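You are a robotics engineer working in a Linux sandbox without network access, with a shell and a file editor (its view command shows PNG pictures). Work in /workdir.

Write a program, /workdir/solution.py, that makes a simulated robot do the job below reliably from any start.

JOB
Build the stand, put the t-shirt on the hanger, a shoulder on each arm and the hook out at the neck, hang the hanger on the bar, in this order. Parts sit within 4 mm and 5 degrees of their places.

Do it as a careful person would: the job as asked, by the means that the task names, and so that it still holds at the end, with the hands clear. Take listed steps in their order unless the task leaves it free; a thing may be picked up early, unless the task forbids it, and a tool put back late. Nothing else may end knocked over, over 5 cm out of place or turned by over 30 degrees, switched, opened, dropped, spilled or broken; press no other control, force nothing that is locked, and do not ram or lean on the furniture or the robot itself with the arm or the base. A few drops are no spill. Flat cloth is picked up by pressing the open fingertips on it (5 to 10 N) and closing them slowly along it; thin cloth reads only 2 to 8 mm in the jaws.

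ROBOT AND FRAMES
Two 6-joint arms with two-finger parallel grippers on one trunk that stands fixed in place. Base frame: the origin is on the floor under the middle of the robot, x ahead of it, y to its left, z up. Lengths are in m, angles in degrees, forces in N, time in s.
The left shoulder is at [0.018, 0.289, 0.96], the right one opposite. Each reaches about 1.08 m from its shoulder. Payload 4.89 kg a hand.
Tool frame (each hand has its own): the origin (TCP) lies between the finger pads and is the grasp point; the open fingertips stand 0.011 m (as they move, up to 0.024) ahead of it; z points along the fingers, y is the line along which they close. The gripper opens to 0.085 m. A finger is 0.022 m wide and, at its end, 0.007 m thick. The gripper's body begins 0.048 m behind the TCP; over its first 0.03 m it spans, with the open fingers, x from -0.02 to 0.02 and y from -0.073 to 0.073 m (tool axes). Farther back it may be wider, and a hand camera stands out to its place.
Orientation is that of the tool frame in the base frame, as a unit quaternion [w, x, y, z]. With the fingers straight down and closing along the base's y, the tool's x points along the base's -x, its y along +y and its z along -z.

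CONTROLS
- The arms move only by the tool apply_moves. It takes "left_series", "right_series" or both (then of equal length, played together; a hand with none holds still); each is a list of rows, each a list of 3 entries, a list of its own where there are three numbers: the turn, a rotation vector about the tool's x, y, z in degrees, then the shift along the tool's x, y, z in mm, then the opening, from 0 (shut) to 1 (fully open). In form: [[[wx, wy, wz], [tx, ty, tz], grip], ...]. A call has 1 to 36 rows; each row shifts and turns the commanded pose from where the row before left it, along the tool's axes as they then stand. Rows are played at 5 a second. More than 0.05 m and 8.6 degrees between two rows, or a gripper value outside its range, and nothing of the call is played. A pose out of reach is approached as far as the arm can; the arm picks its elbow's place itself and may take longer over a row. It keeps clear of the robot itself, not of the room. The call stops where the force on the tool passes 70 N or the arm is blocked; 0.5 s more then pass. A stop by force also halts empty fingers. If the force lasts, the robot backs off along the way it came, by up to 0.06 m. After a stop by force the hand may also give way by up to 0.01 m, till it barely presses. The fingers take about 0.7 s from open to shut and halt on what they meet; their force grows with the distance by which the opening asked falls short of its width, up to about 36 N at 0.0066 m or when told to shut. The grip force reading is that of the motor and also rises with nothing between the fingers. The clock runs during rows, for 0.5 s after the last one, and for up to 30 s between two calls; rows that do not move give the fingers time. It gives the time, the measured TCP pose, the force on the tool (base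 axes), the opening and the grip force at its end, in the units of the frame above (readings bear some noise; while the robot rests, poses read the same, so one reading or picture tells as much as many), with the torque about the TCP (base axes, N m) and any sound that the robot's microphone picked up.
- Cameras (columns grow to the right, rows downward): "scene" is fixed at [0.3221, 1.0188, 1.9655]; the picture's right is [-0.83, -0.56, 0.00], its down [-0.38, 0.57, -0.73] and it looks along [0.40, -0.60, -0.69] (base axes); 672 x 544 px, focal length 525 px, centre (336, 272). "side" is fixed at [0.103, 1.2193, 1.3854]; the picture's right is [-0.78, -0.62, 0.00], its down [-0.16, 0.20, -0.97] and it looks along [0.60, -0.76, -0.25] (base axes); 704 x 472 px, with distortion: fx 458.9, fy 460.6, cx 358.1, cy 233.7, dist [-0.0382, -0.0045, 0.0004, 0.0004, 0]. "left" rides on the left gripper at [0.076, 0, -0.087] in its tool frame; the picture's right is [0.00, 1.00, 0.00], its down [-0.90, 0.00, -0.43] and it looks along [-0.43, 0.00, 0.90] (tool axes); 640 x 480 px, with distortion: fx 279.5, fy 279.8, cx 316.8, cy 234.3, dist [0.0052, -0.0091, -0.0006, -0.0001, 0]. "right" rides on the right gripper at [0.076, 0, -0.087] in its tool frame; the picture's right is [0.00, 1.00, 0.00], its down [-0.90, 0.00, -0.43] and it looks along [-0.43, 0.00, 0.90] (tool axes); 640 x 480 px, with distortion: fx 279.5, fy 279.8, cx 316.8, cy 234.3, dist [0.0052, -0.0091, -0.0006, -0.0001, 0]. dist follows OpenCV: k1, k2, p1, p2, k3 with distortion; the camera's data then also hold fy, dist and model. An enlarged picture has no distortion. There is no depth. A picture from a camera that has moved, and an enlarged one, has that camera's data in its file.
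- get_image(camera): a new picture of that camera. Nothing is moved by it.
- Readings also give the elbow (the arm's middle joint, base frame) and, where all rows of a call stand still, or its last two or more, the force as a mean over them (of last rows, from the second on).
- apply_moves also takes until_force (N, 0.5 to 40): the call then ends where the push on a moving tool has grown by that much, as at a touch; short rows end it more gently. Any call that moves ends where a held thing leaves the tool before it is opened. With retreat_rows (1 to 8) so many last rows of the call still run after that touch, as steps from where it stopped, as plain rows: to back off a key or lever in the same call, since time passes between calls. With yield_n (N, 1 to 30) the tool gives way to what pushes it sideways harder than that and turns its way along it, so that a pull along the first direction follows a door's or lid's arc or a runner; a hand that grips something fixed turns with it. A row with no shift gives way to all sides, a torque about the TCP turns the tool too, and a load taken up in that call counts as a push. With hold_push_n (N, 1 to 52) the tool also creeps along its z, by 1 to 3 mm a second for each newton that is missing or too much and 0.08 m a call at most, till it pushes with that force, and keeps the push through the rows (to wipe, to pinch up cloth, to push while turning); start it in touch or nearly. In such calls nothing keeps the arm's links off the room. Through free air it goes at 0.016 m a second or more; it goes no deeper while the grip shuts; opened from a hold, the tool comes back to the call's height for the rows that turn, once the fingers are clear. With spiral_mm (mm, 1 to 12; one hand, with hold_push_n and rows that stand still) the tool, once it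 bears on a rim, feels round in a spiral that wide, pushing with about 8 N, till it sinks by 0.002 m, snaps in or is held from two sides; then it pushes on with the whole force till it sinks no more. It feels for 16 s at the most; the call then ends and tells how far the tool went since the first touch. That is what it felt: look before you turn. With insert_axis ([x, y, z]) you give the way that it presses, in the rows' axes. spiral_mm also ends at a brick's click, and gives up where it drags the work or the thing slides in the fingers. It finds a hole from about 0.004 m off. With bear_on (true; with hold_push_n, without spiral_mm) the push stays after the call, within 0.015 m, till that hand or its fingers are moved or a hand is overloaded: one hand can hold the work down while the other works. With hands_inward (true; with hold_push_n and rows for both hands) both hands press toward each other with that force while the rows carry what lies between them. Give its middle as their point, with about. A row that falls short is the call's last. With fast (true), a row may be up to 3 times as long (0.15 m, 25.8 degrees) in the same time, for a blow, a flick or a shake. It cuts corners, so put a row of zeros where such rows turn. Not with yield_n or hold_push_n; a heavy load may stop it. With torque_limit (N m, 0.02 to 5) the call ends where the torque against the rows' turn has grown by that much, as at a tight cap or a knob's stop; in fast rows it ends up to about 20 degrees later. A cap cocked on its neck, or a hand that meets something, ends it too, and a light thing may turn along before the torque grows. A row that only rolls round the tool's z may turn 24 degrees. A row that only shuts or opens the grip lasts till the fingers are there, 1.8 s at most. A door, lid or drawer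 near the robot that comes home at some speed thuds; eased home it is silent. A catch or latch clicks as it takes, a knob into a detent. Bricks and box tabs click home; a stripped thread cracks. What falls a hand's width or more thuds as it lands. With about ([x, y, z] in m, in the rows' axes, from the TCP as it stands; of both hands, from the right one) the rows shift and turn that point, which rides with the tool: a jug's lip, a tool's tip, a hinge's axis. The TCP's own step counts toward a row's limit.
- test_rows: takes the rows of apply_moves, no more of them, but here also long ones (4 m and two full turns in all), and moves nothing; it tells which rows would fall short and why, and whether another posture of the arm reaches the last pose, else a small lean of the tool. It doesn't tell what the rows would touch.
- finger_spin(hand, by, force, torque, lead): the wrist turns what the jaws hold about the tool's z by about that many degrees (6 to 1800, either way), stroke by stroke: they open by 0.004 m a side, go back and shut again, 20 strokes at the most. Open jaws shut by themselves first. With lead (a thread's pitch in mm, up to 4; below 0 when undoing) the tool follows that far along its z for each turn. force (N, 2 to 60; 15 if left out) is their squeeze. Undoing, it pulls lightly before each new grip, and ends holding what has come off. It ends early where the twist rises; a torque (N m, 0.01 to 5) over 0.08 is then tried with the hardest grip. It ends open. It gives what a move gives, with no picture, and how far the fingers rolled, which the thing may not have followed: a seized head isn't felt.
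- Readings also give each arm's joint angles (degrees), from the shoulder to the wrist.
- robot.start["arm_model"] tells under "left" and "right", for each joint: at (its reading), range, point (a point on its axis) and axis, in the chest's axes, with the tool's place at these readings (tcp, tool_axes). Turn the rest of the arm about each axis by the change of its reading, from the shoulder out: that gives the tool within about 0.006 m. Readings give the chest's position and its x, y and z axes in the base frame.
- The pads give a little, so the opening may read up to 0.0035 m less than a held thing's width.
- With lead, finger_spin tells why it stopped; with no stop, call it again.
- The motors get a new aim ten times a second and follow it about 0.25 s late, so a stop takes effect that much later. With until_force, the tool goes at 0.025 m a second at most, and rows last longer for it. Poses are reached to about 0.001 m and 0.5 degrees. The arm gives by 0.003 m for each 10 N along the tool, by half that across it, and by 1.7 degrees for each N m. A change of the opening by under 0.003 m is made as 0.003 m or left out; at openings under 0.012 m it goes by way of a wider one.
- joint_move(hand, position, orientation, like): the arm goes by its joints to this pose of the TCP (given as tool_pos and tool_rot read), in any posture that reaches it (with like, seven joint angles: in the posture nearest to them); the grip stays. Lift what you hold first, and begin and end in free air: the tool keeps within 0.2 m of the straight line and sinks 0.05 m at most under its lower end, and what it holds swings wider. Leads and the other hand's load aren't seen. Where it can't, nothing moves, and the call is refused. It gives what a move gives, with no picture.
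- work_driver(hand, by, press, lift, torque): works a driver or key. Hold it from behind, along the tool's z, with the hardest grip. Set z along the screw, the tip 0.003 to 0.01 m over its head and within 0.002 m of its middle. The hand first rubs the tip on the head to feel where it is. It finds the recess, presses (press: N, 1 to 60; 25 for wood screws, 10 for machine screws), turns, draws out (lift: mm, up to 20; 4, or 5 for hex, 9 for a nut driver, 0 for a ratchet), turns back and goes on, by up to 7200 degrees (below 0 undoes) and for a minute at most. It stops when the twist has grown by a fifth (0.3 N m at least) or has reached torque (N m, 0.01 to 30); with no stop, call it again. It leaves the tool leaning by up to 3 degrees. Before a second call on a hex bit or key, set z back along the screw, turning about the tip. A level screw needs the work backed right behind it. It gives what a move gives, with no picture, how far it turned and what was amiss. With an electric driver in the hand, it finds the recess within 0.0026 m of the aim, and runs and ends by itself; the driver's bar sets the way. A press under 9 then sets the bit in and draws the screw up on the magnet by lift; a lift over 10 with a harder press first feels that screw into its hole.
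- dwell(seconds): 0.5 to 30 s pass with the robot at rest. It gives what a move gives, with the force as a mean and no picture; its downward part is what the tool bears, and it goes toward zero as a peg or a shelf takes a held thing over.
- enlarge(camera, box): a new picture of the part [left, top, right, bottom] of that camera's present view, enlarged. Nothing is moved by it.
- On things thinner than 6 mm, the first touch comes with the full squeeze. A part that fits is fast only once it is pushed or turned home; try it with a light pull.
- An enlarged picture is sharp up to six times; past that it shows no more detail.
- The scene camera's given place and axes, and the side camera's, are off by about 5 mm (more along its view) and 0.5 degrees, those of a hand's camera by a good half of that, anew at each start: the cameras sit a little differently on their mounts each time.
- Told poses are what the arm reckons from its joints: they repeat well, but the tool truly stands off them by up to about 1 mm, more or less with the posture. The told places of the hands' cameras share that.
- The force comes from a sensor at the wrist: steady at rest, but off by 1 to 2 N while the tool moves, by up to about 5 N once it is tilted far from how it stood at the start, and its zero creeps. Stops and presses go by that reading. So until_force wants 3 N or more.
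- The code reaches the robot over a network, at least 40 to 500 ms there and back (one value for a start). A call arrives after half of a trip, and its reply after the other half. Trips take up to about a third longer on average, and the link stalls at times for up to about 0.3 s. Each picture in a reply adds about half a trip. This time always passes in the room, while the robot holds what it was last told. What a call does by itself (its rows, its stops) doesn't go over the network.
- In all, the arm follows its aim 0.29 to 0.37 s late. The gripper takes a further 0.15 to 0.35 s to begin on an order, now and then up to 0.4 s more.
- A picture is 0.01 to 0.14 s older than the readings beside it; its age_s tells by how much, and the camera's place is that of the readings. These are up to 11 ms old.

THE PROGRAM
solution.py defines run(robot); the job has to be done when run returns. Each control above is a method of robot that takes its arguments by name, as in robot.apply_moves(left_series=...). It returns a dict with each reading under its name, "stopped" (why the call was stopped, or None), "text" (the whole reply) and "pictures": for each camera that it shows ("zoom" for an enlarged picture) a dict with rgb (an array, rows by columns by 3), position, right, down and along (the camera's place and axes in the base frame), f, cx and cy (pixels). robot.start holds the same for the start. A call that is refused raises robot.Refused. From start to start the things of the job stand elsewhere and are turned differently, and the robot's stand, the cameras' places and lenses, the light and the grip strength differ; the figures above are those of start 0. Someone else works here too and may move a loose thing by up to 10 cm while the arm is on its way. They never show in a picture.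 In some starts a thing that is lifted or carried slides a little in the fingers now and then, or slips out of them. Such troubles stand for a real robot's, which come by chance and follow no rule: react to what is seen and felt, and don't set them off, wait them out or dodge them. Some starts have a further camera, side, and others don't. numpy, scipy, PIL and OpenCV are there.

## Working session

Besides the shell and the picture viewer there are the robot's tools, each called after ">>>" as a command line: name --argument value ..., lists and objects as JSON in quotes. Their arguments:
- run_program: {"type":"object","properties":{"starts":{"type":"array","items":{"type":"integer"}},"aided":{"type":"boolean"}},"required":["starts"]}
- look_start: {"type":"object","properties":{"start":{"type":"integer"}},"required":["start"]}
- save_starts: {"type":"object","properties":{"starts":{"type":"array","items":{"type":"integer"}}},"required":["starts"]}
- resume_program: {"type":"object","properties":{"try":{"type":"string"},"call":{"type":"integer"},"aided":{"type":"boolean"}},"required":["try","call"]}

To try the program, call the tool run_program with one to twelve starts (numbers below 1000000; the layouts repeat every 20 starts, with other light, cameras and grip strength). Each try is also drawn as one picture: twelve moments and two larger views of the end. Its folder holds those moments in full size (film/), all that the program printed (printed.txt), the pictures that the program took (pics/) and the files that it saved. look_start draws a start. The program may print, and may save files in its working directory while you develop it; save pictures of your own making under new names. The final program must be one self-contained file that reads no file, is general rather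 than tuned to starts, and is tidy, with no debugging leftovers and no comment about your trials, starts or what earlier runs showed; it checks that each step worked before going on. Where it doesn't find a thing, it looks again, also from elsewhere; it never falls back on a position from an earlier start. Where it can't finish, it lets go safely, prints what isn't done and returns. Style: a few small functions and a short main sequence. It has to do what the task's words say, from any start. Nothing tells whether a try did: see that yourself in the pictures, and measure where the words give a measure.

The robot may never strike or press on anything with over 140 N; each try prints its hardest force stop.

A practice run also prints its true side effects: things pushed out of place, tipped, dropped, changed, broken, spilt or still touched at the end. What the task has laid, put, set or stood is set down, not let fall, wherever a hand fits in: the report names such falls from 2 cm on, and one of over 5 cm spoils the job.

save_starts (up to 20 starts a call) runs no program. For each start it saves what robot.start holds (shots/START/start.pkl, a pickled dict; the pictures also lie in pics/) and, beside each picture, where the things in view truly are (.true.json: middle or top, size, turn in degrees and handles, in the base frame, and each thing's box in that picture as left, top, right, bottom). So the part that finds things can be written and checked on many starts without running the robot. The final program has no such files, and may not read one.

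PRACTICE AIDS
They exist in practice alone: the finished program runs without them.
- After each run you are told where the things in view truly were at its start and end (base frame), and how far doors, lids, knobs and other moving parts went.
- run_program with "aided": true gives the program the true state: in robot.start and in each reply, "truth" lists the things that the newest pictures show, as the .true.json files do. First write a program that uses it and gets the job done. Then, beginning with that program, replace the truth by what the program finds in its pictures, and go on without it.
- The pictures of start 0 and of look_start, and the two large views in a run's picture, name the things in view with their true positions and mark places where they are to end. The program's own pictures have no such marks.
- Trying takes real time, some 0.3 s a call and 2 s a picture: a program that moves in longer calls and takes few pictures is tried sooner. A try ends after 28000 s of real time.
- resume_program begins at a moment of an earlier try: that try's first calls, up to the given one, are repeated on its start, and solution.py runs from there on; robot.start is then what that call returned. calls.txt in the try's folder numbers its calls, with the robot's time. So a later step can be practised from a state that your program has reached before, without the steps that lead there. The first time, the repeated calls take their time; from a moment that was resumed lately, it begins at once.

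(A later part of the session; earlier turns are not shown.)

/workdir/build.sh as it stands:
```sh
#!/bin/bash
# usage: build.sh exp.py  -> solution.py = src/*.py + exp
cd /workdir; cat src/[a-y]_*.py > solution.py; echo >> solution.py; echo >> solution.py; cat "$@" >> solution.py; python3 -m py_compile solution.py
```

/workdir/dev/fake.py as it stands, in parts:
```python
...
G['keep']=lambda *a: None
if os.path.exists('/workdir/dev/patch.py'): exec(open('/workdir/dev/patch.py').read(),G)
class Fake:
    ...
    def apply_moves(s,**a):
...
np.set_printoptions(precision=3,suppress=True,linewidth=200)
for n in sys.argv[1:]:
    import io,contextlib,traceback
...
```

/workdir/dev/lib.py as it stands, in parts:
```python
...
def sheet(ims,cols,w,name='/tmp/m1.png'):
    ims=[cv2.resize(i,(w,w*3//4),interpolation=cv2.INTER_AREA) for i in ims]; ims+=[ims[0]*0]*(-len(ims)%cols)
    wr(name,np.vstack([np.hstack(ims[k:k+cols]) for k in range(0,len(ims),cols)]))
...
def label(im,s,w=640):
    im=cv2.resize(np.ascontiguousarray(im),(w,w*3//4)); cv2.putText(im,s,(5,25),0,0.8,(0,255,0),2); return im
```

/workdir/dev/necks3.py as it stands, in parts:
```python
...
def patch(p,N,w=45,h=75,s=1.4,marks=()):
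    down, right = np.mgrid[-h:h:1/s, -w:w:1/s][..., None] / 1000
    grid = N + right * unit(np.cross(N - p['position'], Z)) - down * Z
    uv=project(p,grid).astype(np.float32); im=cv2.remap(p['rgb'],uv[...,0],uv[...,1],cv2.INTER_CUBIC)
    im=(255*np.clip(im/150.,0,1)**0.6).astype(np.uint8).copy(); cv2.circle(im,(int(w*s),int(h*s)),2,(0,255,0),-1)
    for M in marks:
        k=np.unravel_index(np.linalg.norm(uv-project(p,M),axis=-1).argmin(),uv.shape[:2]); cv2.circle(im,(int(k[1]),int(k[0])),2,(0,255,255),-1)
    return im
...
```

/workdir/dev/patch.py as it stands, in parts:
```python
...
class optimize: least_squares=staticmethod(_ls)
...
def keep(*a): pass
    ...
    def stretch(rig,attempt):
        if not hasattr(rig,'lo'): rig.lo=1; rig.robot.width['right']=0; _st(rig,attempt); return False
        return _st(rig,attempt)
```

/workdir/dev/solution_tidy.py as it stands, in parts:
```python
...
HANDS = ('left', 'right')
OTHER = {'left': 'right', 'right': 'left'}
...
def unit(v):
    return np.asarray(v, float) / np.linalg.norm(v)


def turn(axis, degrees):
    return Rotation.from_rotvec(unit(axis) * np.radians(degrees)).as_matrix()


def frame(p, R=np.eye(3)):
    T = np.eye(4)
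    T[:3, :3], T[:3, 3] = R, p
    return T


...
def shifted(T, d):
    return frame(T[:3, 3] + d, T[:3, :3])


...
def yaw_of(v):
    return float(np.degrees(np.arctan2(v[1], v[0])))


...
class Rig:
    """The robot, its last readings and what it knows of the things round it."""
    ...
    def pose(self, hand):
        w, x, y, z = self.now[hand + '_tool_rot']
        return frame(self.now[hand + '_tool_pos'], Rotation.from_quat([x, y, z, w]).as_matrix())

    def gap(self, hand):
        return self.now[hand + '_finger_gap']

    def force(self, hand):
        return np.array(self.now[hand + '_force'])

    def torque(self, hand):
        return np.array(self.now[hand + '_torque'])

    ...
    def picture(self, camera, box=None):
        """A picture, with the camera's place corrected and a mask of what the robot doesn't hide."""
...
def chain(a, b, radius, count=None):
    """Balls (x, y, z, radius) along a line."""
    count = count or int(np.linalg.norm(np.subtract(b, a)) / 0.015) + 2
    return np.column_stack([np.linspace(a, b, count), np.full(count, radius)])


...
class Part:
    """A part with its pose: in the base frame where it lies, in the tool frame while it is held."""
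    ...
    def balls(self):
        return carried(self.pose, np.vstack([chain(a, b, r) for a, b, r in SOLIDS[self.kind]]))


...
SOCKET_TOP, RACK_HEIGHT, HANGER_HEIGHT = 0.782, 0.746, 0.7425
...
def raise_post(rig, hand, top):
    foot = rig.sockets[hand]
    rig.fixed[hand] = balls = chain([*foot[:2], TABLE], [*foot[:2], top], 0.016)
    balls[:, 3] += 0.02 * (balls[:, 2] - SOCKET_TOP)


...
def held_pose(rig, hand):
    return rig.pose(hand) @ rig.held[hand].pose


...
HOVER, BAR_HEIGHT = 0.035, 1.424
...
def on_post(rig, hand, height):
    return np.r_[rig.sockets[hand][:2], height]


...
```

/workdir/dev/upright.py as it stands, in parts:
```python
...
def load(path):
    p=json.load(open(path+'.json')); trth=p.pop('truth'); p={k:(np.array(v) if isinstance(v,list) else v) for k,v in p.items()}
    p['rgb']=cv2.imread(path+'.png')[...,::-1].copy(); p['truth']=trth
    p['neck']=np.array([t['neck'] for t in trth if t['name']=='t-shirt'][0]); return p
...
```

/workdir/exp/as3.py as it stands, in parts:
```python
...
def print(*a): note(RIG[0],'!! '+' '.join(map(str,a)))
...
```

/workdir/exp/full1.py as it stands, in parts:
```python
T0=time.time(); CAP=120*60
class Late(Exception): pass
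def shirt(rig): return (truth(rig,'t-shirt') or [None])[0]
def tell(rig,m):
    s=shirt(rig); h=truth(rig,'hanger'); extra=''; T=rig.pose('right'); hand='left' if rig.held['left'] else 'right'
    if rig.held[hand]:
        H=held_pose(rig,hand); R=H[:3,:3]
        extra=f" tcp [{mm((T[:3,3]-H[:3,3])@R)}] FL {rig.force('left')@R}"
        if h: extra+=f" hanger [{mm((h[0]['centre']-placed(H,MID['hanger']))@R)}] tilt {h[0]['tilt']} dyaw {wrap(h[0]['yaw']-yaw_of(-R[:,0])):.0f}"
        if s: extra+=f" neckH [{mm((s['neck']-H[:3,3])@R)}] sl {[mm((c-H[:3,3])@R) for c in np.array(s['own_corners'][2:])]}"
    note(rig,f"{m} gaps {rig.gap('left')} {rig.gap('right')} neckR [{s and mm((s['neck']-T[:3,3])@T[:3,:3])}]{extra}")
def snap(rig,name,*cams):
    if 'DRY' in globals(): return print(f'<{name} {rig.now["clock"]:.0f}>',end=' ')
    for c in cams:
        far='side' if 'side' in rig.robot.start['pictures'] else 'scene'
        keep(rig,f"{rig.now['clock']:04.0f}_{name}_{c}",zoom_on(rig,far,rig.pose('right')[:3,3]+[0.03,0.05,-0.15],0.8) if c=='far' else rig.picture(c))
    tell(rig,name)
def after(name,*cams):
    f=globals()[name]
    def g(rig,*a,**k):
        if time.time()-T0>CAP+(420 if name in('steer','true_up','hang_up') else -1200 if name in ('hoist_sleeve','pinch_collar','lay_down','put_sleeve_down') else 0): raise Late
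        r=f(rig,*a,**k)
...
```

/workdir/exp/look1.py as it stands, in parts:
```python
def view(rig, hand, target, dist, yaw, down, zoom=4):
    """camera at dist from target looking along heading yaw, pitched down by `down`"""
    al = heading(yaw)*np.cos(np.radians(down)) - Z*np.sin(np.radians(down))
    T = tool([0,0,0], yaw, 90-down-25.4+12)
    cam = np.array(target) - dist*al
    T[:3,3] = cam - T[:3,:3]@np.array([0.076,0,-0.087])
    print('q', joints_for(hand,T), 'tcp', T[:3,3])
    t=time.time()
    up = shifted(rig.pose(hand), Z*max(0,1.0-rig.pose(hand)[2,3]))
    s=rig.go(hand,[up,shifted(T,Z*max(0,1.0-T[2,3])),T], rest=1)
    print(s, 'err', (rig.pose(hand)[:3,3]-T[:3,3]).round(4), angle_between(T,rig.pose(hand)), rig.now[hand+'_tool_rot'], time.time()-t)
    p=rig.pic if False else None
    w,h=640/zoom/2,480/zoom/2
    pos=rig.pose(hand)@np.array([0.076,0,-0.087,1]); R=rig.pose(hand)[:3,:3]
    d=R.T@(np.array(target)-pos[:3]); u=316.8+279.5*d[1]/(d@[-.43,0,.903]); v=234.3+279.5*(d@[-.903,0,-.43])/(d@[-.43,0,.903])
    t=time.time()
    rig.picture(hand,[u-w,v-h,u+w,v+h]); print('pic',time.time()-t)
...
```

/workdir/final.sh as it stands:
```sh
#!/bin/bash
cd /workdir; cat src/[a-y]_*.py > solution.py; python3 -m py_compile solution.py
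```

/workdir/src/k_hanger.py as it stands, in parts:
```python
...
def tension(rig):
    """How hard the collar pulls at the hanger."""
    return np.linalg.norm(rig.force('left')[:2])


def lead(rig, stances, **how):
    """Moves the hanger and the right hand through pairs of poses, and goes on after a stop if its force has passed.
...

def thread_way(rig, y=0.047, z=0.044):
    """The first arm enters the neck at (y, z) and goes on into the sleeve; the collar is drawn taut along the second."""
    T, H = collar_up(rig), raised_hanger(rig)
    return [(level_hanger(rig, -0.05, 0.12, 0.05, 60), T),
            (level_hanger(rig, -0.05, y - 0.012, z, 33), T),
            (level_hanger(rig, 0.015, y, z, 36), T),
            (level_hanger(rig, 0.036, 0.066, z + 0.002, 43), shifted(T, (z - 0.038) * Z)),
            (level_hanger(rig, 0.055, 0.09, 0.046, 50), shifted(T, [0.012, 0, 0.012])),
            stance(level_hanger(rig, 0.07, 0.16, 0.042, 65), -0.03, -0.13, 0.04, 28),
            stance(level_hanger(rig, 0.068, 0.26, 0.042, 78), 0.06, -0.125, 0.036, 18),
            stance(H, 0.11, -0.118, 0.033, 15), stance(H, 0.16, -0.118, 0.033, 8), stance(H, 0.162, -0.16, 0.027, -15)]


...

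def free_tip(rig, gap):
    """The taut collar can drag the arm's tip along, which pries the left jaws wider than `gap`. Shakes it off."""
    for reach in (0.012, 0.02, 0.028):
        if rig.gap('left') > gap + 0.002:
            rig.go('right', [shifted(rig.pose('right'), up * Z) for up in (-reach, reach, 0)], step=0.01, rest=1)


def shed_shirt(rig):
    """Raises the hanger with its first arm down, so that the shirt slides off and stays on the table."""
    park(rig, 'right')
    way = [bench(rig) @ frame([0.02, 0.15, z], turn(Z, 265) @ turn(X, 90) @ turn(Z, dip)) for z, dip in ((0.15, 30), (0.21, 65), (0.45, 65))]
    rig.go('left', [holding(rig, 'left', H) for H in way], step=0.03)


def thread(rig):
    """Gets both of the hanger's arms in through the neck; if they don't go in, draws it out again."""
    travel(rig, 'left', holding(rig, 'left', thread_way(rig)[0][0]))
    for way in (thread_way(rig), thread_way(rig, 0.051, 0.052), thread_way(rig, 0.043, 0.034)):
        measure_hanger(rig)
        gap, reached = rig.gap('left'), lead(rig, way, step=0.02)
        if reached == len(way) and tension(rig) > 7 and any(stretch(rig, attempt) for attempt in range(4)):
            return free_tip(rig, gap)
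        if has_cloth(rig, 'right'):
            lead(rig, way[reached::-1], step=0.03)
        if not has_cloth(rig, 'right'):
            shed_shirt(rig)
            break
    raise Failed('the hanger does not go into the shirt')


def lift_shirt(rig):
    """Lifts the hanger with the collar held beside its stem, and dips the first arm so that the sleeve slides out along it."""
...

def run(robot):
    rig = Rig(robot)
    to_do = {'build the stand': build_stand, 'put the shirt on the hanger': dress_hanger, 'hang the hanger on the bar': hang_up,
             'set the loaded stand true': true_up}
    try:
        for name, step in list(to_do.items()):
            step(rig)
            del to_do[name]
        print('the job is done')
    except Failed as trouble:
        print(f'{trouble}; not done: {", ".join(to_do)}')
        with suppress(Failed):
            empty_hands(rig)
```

```bash
cd /workdir; cat > /tmp/t3.py <<'E'
import sys; sys.path.insert(0,'dev')
from lib import *
def L(f): return label((255*(cv2.imread(f)[...,::-1]/255.)**0.65).astype(np.uint8),f[14:-4])
ims=[]
for s in (404,407,414):
    fs=[f for f in sorted(glob.glob(f'runs/047_start{s}/*_*.png')) if any(k in f for k in('pinch','lay_down','stretch','thread','lift','put_h'))]
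    print(s,[f[18:-4] for f in fs]); 
    p=[f for f in fs if 'pinch' in f][-1:]; fs=p+[f for f in fs if 'pinch' not in f][:7]
    ims+=[L(f) for f in fs]; ims+=[ims[0]*0]*(-len(ims)%4)
sheet(ims,4,440)
E
python3 /tmp/t3.py
```

```text
404 ['1004_pinch_collar_right', '1016_lay_down_right', '1055_stretch_far', '1055_stretch_right', '1064_thread_far']
407 ['1196_pinch_collar_right', '1208_lay_down_right', '1255_stretch_far', '1255_stretch_right', '1264_thread_far']
414 ['1225_pinch_collar_right', '1238_lay_down_right', '1288_stretch_far', '1288_stretch_right', '1298_thread_far']
```

View /tmp/m1.png

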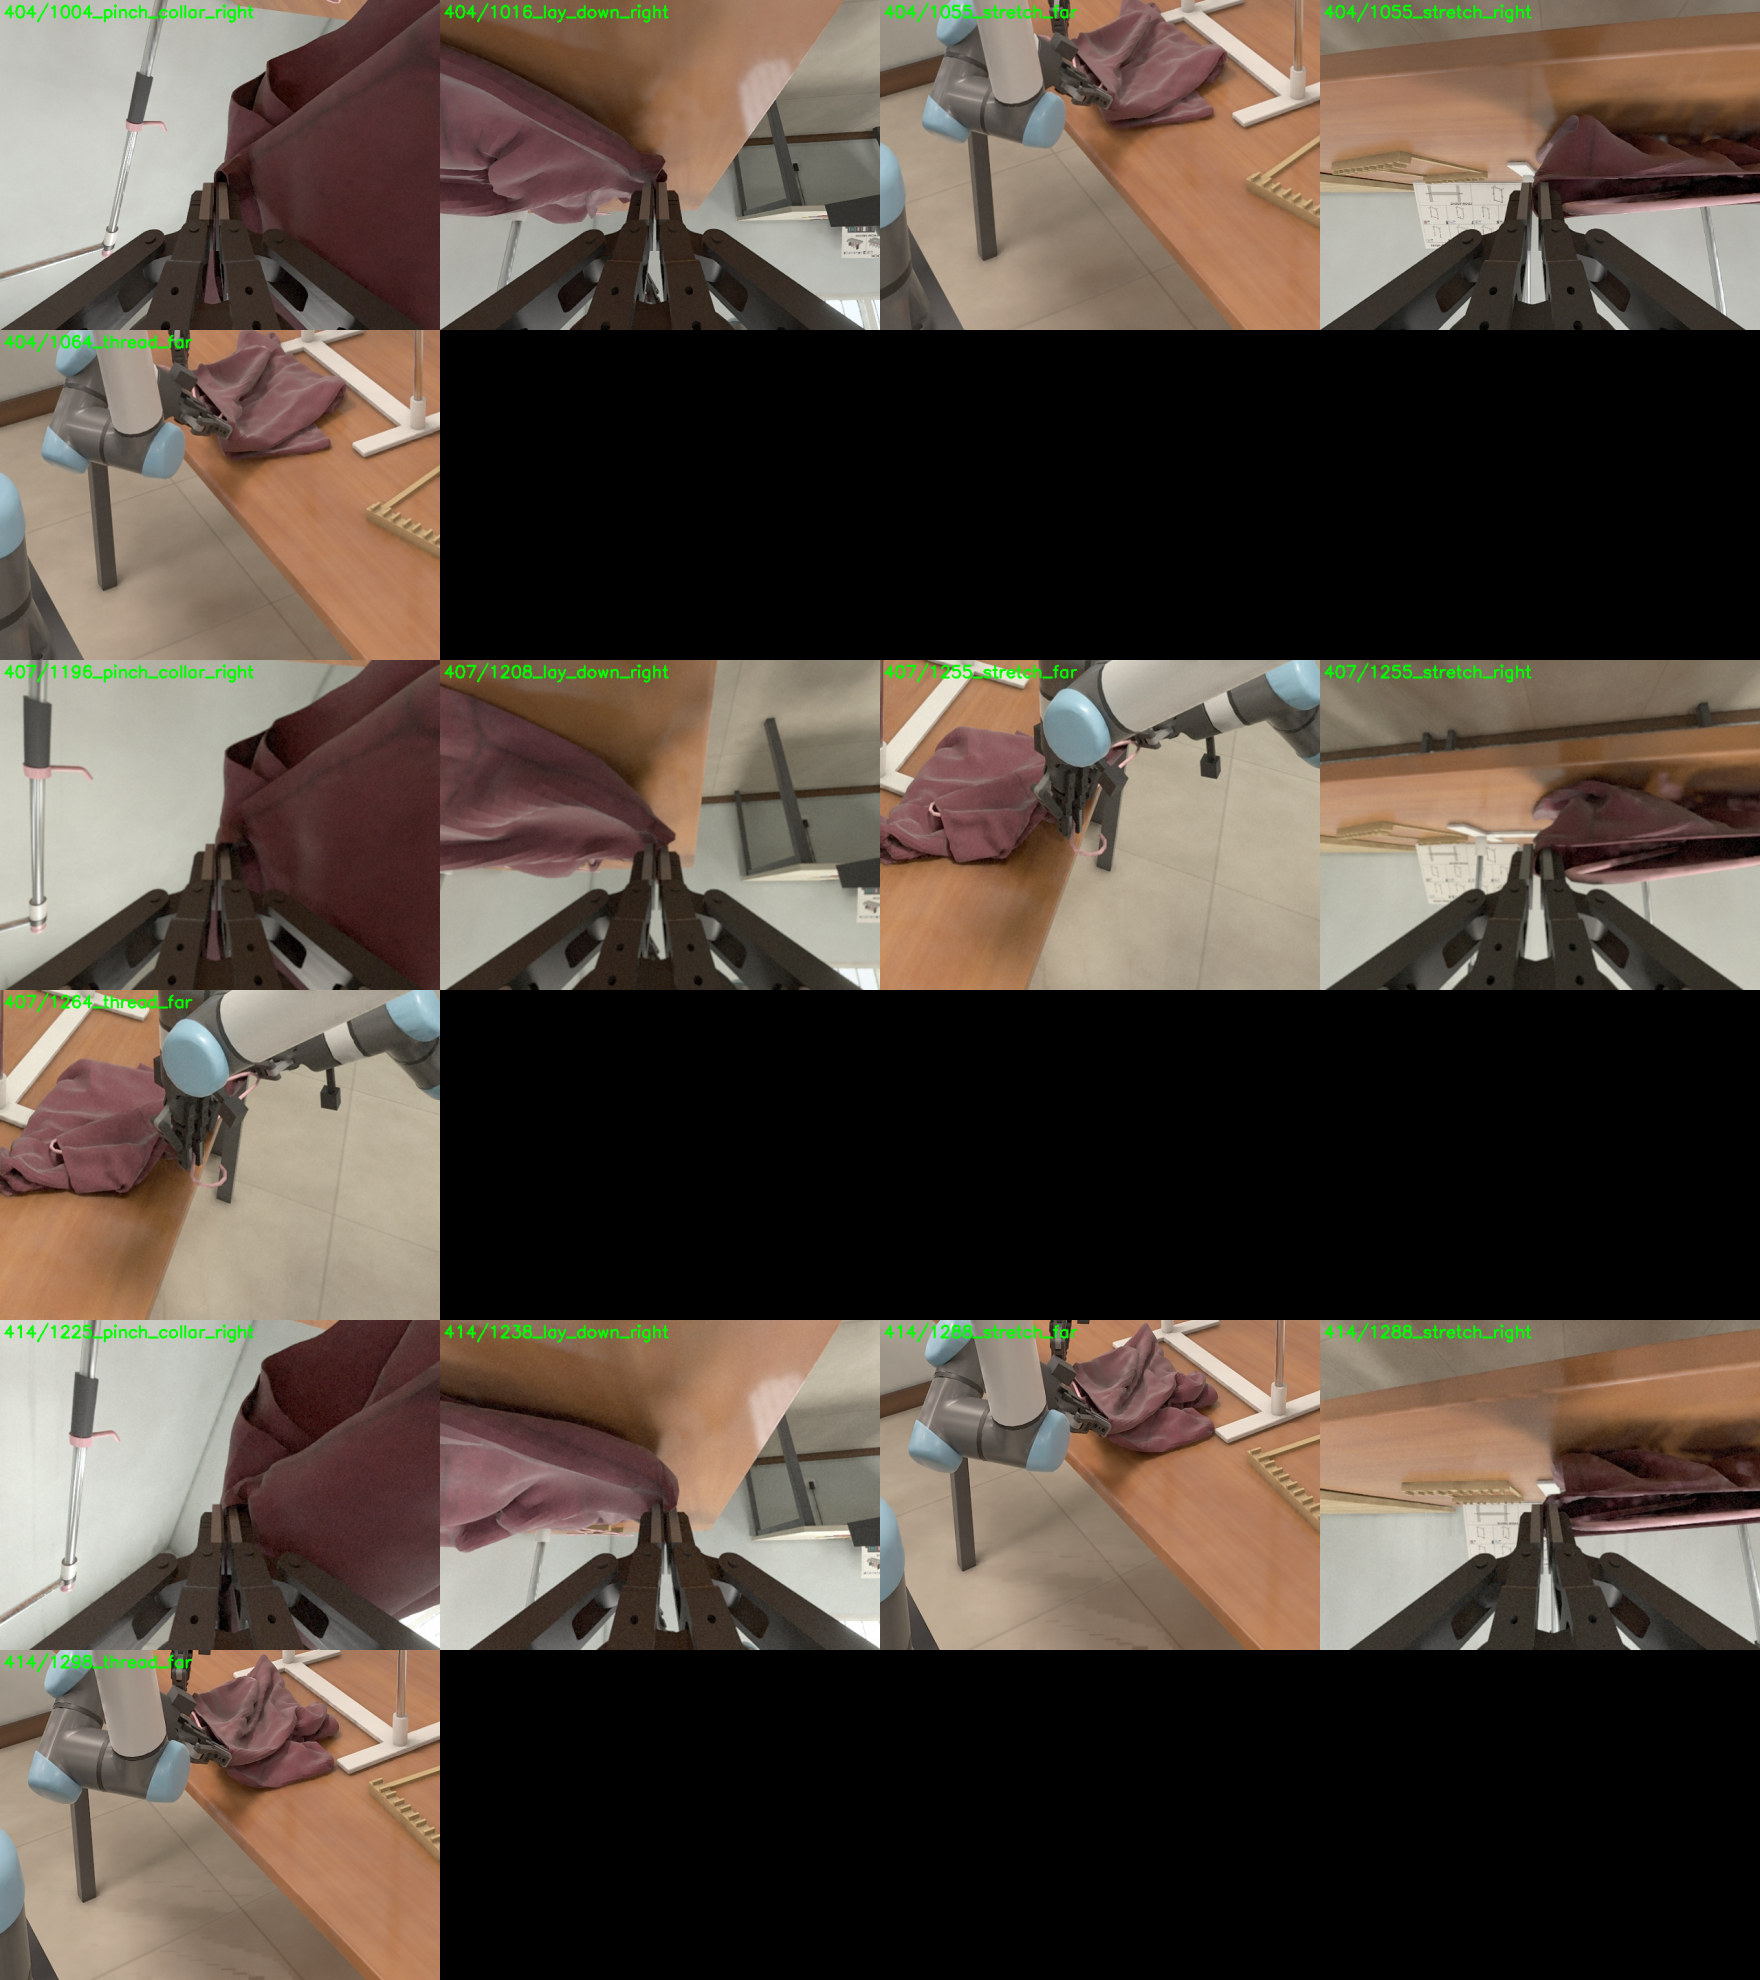

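```bash
cd /workdir; awk '$2>1043 && $2<1056' runs/047_start404/calls.txt; python3 - <<'E'
import json
h=json.load(open('runs/047_start404/1055_stretch_right.json'))['held']
open('exp/jam0.py','w').write('HELD=np.array('+repr(h)+''')
def say(rig,m,pic=True):
    H=held_pose(rig,'left'); R=H[:3,:3]; p=(rig.pose('right')[:3,3]-H[:3,3])@R
    print(f"{time.strftime('%M:%S')} {m}: gaps {rig.gap('left')} {rig.gap('right')} r {np.hypot(p[0],p[2])*1000:.0f} a {yaw_of(p[::2]):.1f} up {p[1]*1000:.0f} F {(rig.force('left')@R).round(0)} M {(rig.torque('left')@R).round(2)}")
    if pic: keep(rig,f"{rig.now['clock']:06.1f}_{m.split()[0]}",rig.picture('right'))
def setup(robot):
    rig=Rig(robot); rig.grip=dict.fromkeys(HANDS,0.0)
    rig.sockets={'left':np.array([0.901,0.253,SOCKET_TOP]),'right':np.array([0.9045,-0.147,SOCKET_TOP])}
    for h in HANDS: raise_post(rig,h,1.462); rig.fixed[h,'hook']=Part('hook',frame(on_post(rig,h,1.108),turn(Z,yaw_of(rig.sockets[h]-rig.sockets[OTHER[h]])))).balls()
    rig.fixed['bar'] = chain(*(on_post(rig, h, BAR_HEIGHT) for h in HANDS), 0.02)
    rig.held['left']=Part('hanger',HELD); return rig
def act(rig,*steps,step=0.012):
    H,T=held_pose(rig,'left'),rig.pose('right'); out=unit((T-H)[:3,3]*[1,1,0])
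    r=lead(rig,[(H@frame(0*Z,turn(Y,b)),shifted(T,(o*out+u*Z)/1000)) for b,o,u in steps],step=step,swing=5)
    say(rig,f'act {steps} -> {r}')
''')
open('exp/jam1.py','w').write('''
def run(robot):
    rig=setup(robot); say(rig,'start',False); g=rig.gap('left')
    print(stretch(rig,0)); say(rig,'stretch')
    act(rig,(0,30,0))
    if rig.gap('left')>g+0.002: act(rig,(0,-15,0),(0,4,0),(0,-15,0),(0,0,0),step=0.02)
    if rig.gap('left')>g+0.002: act(rig,(0,0,-14),(0,0,14),(0,0,0))
    b=0
    for k in range(2):
        if rig.gap('left')>g+0.002: act(rig,(12,0,0)); b+=12
    act(rig,(0,-30,0))
    if b: act(rig,(-b,0,0))
''')
E
./build.sh exp/dev.py exp/jam0.py exp/jam1.py; mkdir -p /tmp/fk; cat > /tmp/t5.py <<'E'
import re,sys
s=open('/workdir/dev/fake.py').read().replace("if os.path.exists('/workdir/dev/patch.py')","if False").split("for n in sys.argv[1:]")[0]
exec(s); r=Fake(4); rig=G['setup'](r); H,T=G['thread_way'](rig)[-1]; r.T={'left':G['holding'](rig,'left',H),'right':T}; r.width['left']=0.0068; r.now['left_finger_gap']=0.0068; r.now['right_finger_gap']=0.002; r.start=r.apply_moves(); r.width['left']=0.012
G['run'](r)
E
python3 /tmp/t5.py
```

```text
440 1043.7 s apply_moves
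441 1043.8 s get_image
442 1050.6 s apply_moves
443 1054.6 s apply_moves
444 1054.7 s get_image
445 1054.9 s enlarge
09:03 start: gaps 0.0068 0.002 r 228 a -44.6 up 27 F [0. 0. 0.] M [0. 0. 0.]
True
09:03 stretch: gaps 0.012 0.002 r 235 a -11.0 up 14 F [0. 0. 0.] M [0. 0. 0.]
09:03 act ((0, 30, 0),) -> 1: gaps 0.012 0.002 r 265 a -11.0 up 14 F [0. 0. 0.] M [0. 0. 0.]
09:03 act ((0, -15, 0), (0, 4, 0), (0, -15, 0), (0, 0, 0)) -> 4: gaps 0.012 0.002 r 265 a -11.0 up 14 F [0. 0. 0.] M [0. 0. 0.]
09:03 act ((0, 0, -14), (0, 0, 14), (0, 0, 0)) -> 3: gaps 0.012 0.002 r 265 a -11.0 up 14 F [0. 0. 0.] M [0. 0. 0.]
09:03 act ((12, 0, 0),) -> 1: gaps 0.012 0.002 r 265 a 1.0 up 14 F [0. 0. 0.] M [0. 0. 0.]
09:03 act ((12, 0, 0),) -> 1: gaps 0.012 0.002 r 265 a 13.0 up 14 F [0. 0. 0.] M [0. 0. 0.]
09:03 act ((0, -30, 0),) -> 1: gaps 0.012 0.002 r 235 a 13.0 up 14 F [0. 0. 0.] M [0. 0. 0.]
09:03 act ((-24, 0, 0),) -> 1: gaps 0.012 0.002 r 235 a -11.0 up 14 F [0. 0. 0.] M [0. 0. 0.]
```

>>> resume_program --try "047_start404" --call 442

```text
start 404: the program ran to its end; ended at 1067 s after 16 calls; force stops 0; side effects: cr hanger is still touched; cr top is still touched; picture: runs/048_start404/film.png
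truly, at the start (base frame, m): rail base middle [0.903, 0.053, 0.751], turned -89.0 degrees; steel tube middle [0.798, -0.306, 0.746], turned -73.0 degrees; steel tube middle [0.823, -0.387, 0.746], turned -73.0 degrees; tube joiner middle [0.692, 0.142, 0.758], turned -144.0 degrees; side hook middle [0.766, 0.363, 0.731], turned -19.0 degrees; post head middle [0.738, 0.077, 0.756], turned 136.0 degrees; steel tube middle [0.811, -0.346, 0.746], turned -73.0 degrees; steel tube middle [0.835, -0.427, 0.746], turned -73.0 degrees; tube joiner middle [0.628, -0.214, 0.758], turned 175.0 degrees; side hook middle [0.702, 0.224, 0.731], turned -145.0 degrees; post head middle [0.597, 0.065, 0.756], turned -86.0 degrees; top bar middle [0.847, -0.467, 0.746], turned 17.0 degrees; end knob middle [0.613, 0.303, 0.732], turned -159.0 degrees; end knob middle [0.607, 0.23, 0.732], turned 34.0 degrees; t-shirt middle [0.679, 0.49, 0.755], its own corners (two of the hem, then the upper outer ends) [[0.646, 0.473, 0.734], [0.612, 0.502, 0.721], [0.657, 0.445, 0.721], [0.592, 0.557, 0.721]], the middle of its top edge [0.721, 0.505, 0.722], 15% lying open; hanger middle [1.018, 0.514, 0.742], turned -68.0 degrees
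truly, at the end (base frame, m): rail base middle [0.903, 0.053, 0.751], turned -89.0 degrees; steel tube middle [0.901, 0.253, 0.899], turned -25.0 degrees; steel tube middle [0.901, 0.253, 1.24], turned -10.0 degrees; tube joiner middle [0.901, 0.253, 1.07], turned -129.0 degrees; side hook middle [0.901, 0.278, 1.117], turned 91.0 degrees; post head middle [0.904, -0.147, 1.409], turned 112.0 degrees; steel tube middle [0.904, -0.147, 0.899], turned -80.0 degrees; steel tube middle [0.904, -0.147, 1.24], turned -80.0 degrees; tube joiner middle [0.904, -0.147, 1.07], turned 177.0 degrees; side hook middle [0.905, -0.172, 1.118], turned -89.0 degrees; post head middle [0.9, 0.253, 1.409], turned -68.0 degrees; top bar middle [0.902, 0.053, 1.424], turned 90.0 degrees; end knob middle [0.9, 0.253, 1.448], turned 170.0 degrees; end knob middle [0.904, -0.147, 1.448], turned -163.0 degrees; t-shirt middle [0.711, 0.086, 0.744], its own corners (two of the hem, then the upper outer ends) [[0.831, 0.286, 0.722], [0.857, 0.055, 0.724], [0.736, -0.108, 0.727], [0.73, 0.2, 0.784]], the middle of its top edge [0.562, -0.042, 0.809], 41% lying open; hanger middle [0.59, 0.124, 0.791], turned 62.0 degrees
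36:39 start: gaps 0.0065 0.0019 r 215 a -44.7 up 22 F [ 14.   1. -14.] M [ 0.23 -0.23  0.16]
True
37:26 stretch: gaps 0.0133 0.004 r 229 a -14.8 up 17 F [ 3.  0. -2.] M [ 0.11 -1.52  0.1 ]
37:44 act ((0, 30, 0),) -> 1: gaps 0.0136 0.0059 r 233 a -13.9 up 12 F [ 46.   1. -14.] M [ 0.06 -1.16  0.47]
38:03 act ((0, -15, 0), (0, 4, 0), (0, -15, 0), (0, 0, 0)) -> 4: gaps 0.0139 0.0059 r 233 a -14.0 up 12 F [ 46.  -0. -15.] M [ 0.01 -1.17  0.45]
38:33 act ((0, 0, -14), (0, 0, 14), (0, 0, 0)) -> 3: gaps 0.0139 0.0065 r 233 a -14.0 up 12 F [ 46.  -0. -14.] M [ 0.05 -1.12  0.37]
38:52 act ((12, 0, 0),) -> 1: gaps 0.0192 0.0059 r 234 a -3.3 up 12 F [48.  1. -4.] M [ 0.05 -1.69  0.11]
39:10 act ((12, 0, 0),) -> 1: gaps 0.0201 0.0065 r 232 a 8.7 up 13 F [48.  1.  5.] M [-0.1  -1.82  0.29]
39:32 act ((0, -30, 0),) -> 1: gaps 0.0112 0.0043 r 215 a 10.0 up 14 F [31.  0.  4.] M [-0.03 -0.95  0.24]
39:58 act ((-24, 0, 0),) -> 1: gaps 0.0077 0.004 r 215 a -12.5 up 14 F [29.  0. -8.] M [ 0.04 -0.32  0.19]
```

```bash
cd /workdir; ./final.sh; d=$(ls -d runs/048* | tail -1); echo $d; cat $d/printed.txt; cat > /tmp/t6.py <<'E'
import sys,glob,cv2,numpy as np
fs=sorted(glob.glob(sys.argv[1]+'/[0-9]*_*.png')); ims=[]
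for f in fs:
    im=cv2.resize((255*(cv2.imread(f)[100:400,200:600]/255.)**0.6).astype(np.uint8),(440,330)); cv2.putText(im,f.split('/')[-1],(5,20),0,0.6,(0,255,0),2); ims.append(im)
ims+=[ims[0]*0]*(-len(ims)%4); cv2.imwrite('/tmp/m1.png',np.vstack([np.hstack(ims[k:k+4]) for k in range(0,len(ims),4)]))
E
python3 /tmp/t6.py $d
```

```text
runs/048_start404
36:39 start: gaps 0.0065 0.0019 r 215 a -44.7 up 22 F [ 14.   1. -14.] M [ 0.23 -0.23  0.16]
True
37:26 stretch: gaps 0.0133 0.004 r 229 a -14.8 up 17 F [ 3.  0. -2.] M [ 0.11 -1.52  0.1 ]
37:44 act ((0, 30, 0),) -> 1: gaps 0.0136 0.0059 r 233 a -13.9 up 12 F [ 46.   1. -14.] M [ 0.06 -1.16  0.47]
38:03 act ((0, -15, 0), (0, 4, 0), (0, -15, 0), (0, 0, 0)) -> 4: gaps 0.0139 0.0059 r 233 a -14.0 up 12 F [ 46.  -0. -15.] M [ 0.01 -1.17  0.45]
38:33 act ((0, 0, -14), (0, 0, 14), (0, 0, 0)) -> 3: gaps 0.0139 0.0065 r 233 a -14.0 up 12 F [ 46.  -0. -14.] M [ 0.05 -1.12  0.37]
38:52 act ((12, 0, 0),) -> 1: gaps 0.0192 0.0059 r 234 a -3.3 up 12 F [48.  1. -4.] M [ 0.05 -1.69  0.11]
39:10 act ((12, 0, 0),) -> 1: gaps 0.0201 0.0065 r 232 a 8.7 up 13 F [48.  1.  5.] M [-0.1  -1.82  0.29]
39:32 act ((0, -30, 0),) -> 1: gaps 0.0112 0.0043 r 215 a 10.0 up 14 F [31.  0.  4.] M [-0.03 -0.95  0.24]
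39:58 act ((-24, 0, 0),) -> 1: gaps 0.0077 0.004 r 215 a -12.5 up 14 F [29.  0. -8.] M [ 0.04 -0.32  0.19]
```

View /tmp/m1.png

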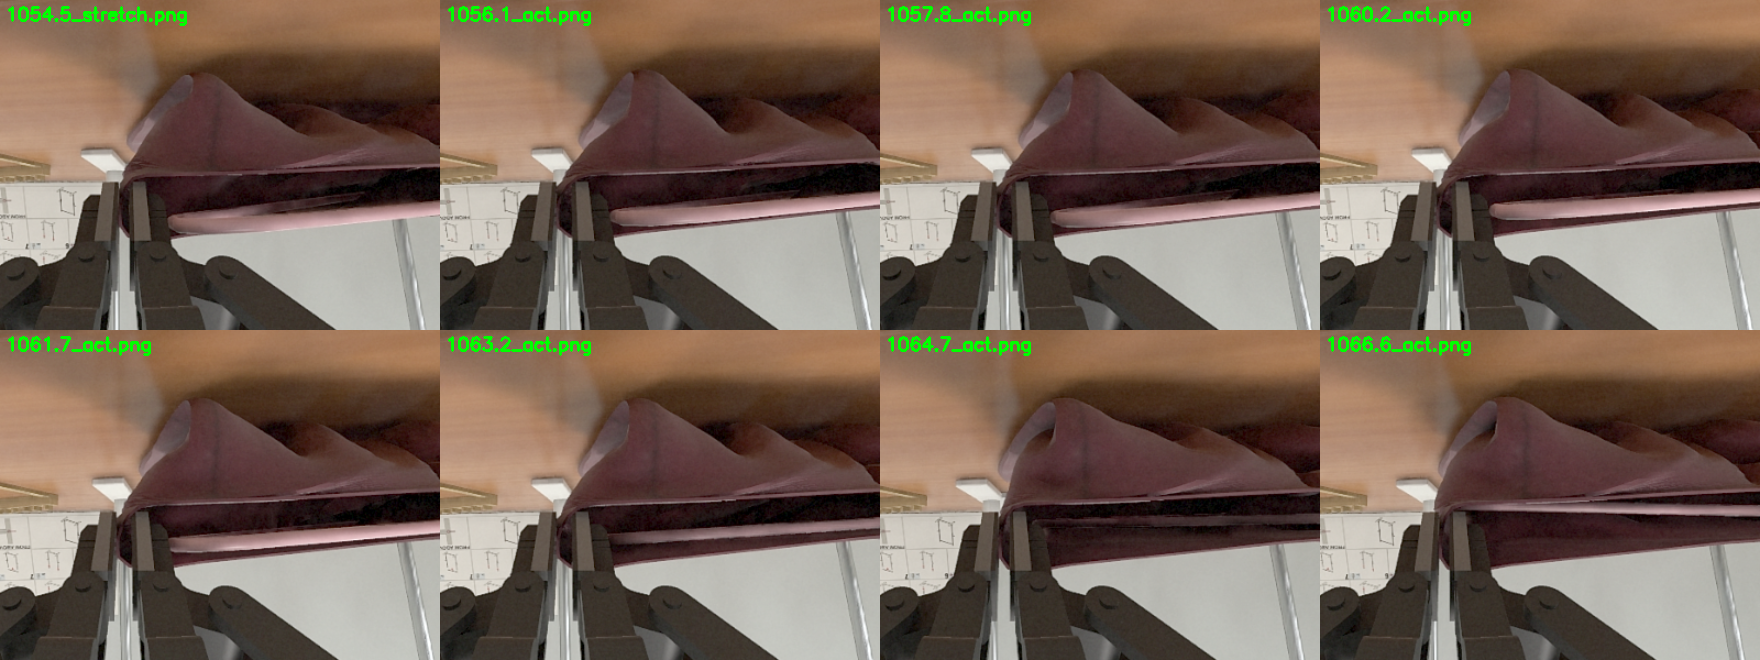

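```bash
cd /workdir; python3 - <<'E'
import re
K='src/k_hanger.py'; s=open(K).read()
a=s.index('def free_tip'); b=s.index('def shed_shirt')
s=s[:a]+'''def free_tip(rig, gap):
    """The arm's tip can catch on the right finger, which pries the left jaws wider than `gap`. Turns the hanger till the tip is past it."""
    def free():
        return rig.gap('left') < gap + 0.002 or tension(rig) > 15

    for angle, up in ((26, 0.003), (32, 0.01)):
        if not free():
            H, T = held_pose(rig, 'left'), rig.pose('right')
            turned, taut = H @ frame(0 * Z, turn(Y, angle)), shifted(T, 0.032 * unit((T - H)[:3, 3]) + up * Z)
            lead(rig, [(H, taut), (turned, taut), (turned, taut), (turned, T), (H, T)], step=0.012, swing=5)
    return free()


'''+s[b:]
old='''        if reached == len(way) and tension(rig) > 7 and any(stretch(rig, attempt) for attempt in range(4)):
            return free_tip(rig, gap)
'''
assert old in s
s=s.replace(old,'''        if reached == len(way) and tension(rig) > 7 and any(stretch(rig, attempt) for attempt in range(4)) and free_tip(rig, gap):
            return
''')
open(K,'w').write(s)
open('exp/jam1.py','w').write('''
T0=time.time()
class Late(Exception): pass
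_call=Rig.call
def _c(s,*a,**k):
    if time.time()-T0>13.5*60: raise Late
    r=_call(s,*a,**k)
    if r.get('stopped'): print('stop',r['stopped'][:90])
    return r
Rig.call=_c
import builtins; print=builtins.print
def run(robot):
    rig=setup(robot); g=rig.gap('left')
    try:
        print(stretch(rig,0)); say(rig,'stretch',False)
        ok=free_tip(rig,g); say(rig,f'free {ok}')
        if not ok: return
        lift_shirt(rig); say(rig,'lifted',False)
        for f in (pass_hanger,centre_shirt,hang_up,true_up): f(rig); print(time.strftime('%M:%S'),f.__name__,rig.gap('left'),rig.gap('right'))
    except (Late,Failed) as e: print('ended',repr(e))
''')
E
./final.sh; ./build.sh exp/dev.py exp/jam0.py exp/jam1.py; python3 /tmp/t5.py
```

```text
True
43:29 stretch: gaps 0.012 0.002 r 235 a -11.0 up 14 F [0. 0. 0.] M [0. 0. 0.]
43:29 free False: gaps 0.012 0.002 r 235 a -11.0 up 14 F [0. 0. 0.] M [0. 0. 0.]
```

>>> resume_program --try "047_start404" --call 442

```text
start 404: the program crashed; ended at 1092 s after 16 calls; force stops 0; side effects: cr hanger is still touched; picture: runs/049_start404/film.png
truly, at the start (base frame, m): rail base middle [0.903, 0.053, 0.751], turned -89.0 degrees; steel tube middle [0.798, -0.306, 0.746], turned -73.0 degrees; steel tube middle [0.823, -0.387, 0.746], turned -73.0 degrees; tube joiner middle [0.692, 0.142, 0.758], turned -144.0 degrees; side hook middle [0.766, 0.363, 0.731], turned -19.0 degrees; post head middle [0.738, 0.077, 0.756], turned 136.0 degrees; steel tube middle [0.811, -0.346, 0.746], turned -73.0 degrees; steel tube middle [0.835, -0.427, 0.746], turned -73.0 degrees; tube joiner middle [0.628, -0.214, 0.758], turned 175.0 degrees; side hook middle [0.702, 0.224, 0.731], turned -145.0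 degrees; post head middle [0.597, 0.065, 0.756], turned -86.0 degrees; top bar middle [0.847, -0.467, 0.746], turned 17.0 degrees; end knob middle [0.613, 0.303, 0.732], turned -159.0 degrees; end knob middle [0.607, 0.23, 0.732], turned 34.0 degrees; t-shirt middle [0.679, 0.49, 0.755], its own corners (two of the hem, then the upper outer ends) [[0.646, 0.473, 0.734], [0.612, 0.502, 0.721], [0.657, 0.445, 0.721], [0.592, 0.557, 0.721]], the middle of its top edge [0.721, 0.505, 0.722], 15% lying open; hanger middle [1.018, 0.514, 0.742], turned -68.0 degrees
truly, at the end (base frame, m): rail base middle [0.903, 0.053, 0.751], turned -89.0 degrees; steel tube middle [0.901, 0.253, 0.899], turned -25.0 degrees; steel tube middle [0.901, 0.253, 1.24], turned -10.0 degrees; tube joiner middle [0.901, 0.253, 1.07], turned -129.0 degrees; side hook middle [0.901, 0.278, 1.117], turned 91.0 degrees; post head middle [0.904, -0.147, 1.409], turned 112.0 degrees; steel tube middle [0.904, -0.147, 0.899], turned -80.0 degrees; steel tube middle [0.904, -0.147, 1.24], turned -80.0 degrees; tube joiner middle [0.904, -0.147, 1.07], turned 177.0 degrees; side hook middle [0.905, -0.172, 1.118], turned -89.0 degrees; post head middle [0.9, 0.253, 1.409], turned -68.0 degrees; top bar middle [0.902, 0.053, 1.424], turned 90.0 degrees; end knob middle [0.9, 0.253, 1.448], turned 170.0 degrees; end knob middle [0.904, -0.147, 1.448], turned -163.0 degrees; t-shirt middle [0.627, -0.175, 1.16], its own corners (two of the hem, then the upper outer ends) [[0.526, -0.183, 0.889], [0.723, -0.187, 0.866], [0.822, -0.143, 1.204], [0.376, -0.151, 1.282]], the middle of its top edge [0.651, -0.164, 1.398], 12% lying open; hanger middle [0.605, -0.17, 1.424], turned 175.0 degrees
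True
45:52 stretch: gaps 0.0136 0.004 r 230 a -14.5 up 17 F [ 3. -0. -3.] M [ 0.13 -1.42  0.21]
46:52 free True: gaps 0.0077 0.0043 r 216 a -12.7 up 15 F [30.  0. -9.] M [ 0.07 -0.32  0.17]
49:26 lifted: gaps 0.0071 0.0167 r 131 a -5.9 up 64 F [ 1. -2. -0.] M [-0.11  0.01 -0.11]
51:40 pass_hanger 0.0267 0.0047
Traceback (most recent call last):
  File "solution.py", line 2173, in run
    for f in (pass_hanger,centre_shirt,hang_up,true_up): f(rig); print(time.strftime('%M:%S'),f.__name__,rig.gap('left'),rig.gap('right'))
                                                         ~^^^^^
  File "solution.py", line 2015, in centre_shirt
    measure_hook(rig)
    ~~~~~~~~~~~~^^^^^
  File "solution.py", line 1984, in measure_hook
    pic = zoom_on(rig, 'left', placed(P, 0.02 * X), 0.14)
  File "solution.py", line 306, in zoom_on
    pic = camera_at(rig, camera, rig.pose(camera)) if camera in HANDS else rig.robot.start['pictures'][camera]
          ~~~~~~~~~^^^^^^^^^^^^^^^^^^^^^^^^^^^^^^^
  File "solution.py", line 294, in camera_at
    return dict(rig.robot.start['pictures'][hand], position=T[:3, 3] + R @ LENS, right=R @ Y,
                ~~~~~~~~~~~~~~~~~~~~~~~~~~~^^^^^^
KeyError: 'left'
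```

```bash
cd /workdir; ./final.sh; d=$(ls -d runs/049* | tail -1); echo $d; cat $d/printed.txt; cut -c1-150 $d/log.txt
```

```text
runs/049_start404
True
45:52 stretch: gaps 0.0136 0.004 r 230 a -14.5 up 17 F [ 3. -0. -3.] M [ 0.13 -1.42  0.21]
46:52 free True: gaps 0.0077 0.0043 r 216 a -12.7 up 15 F [30.  0. -9.] M [ 0.07 -0.32  0.17]
49:26 lifted: gaps 0.0071 0.0167 r 131 a -5.9 up 64 F [ 1. -2. -0.] M [-0.11  0.01 -0.11]
51:40 pass_hanger 0.0267 0.0047
Traceback (most recent call last):
  File "solution.py", line 2173, in run
    for f in (pass_hanger,centre_shirt,hang_up,true_up): f(rig); print(time.strftime('%M:%S'),f.__name__,rig.gap('left'),rig.gap('right'))
                                                         ~^^^^^
  File "solution.py", line 2015, in centre_shirt
    measure_hook(rig)
    ~~~~~~~~~~~~^^^^^
  File "solution.py", line 1984, in measure_hook
    pic = zoom_on(rig, 'left', placed(P, 0.02 * X), 0.14)
  File "solution.py", line 306, in zoom_on
    pic = camera_at(rig, camera, rig.pose(camera)) if camera in HANDS else rig.robot.start['pictures'][camera]
          ~~~~~~~~~^^^^^^^^^^^^^^^^^^^^^^^^^^^^^^^
  File "solution.py", line 294, in camera_at
    return dict(rig.robot.start['pictures'][hand], position=T[:3, 3] + R @ LENS, right=R @ Y,
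                ~~~~~~~~~~~~~~~~~~~~~~~~~~~^^^^^^
KeyError: 'left'cut: runs/049_start404/log.txt: No such file or directory
```

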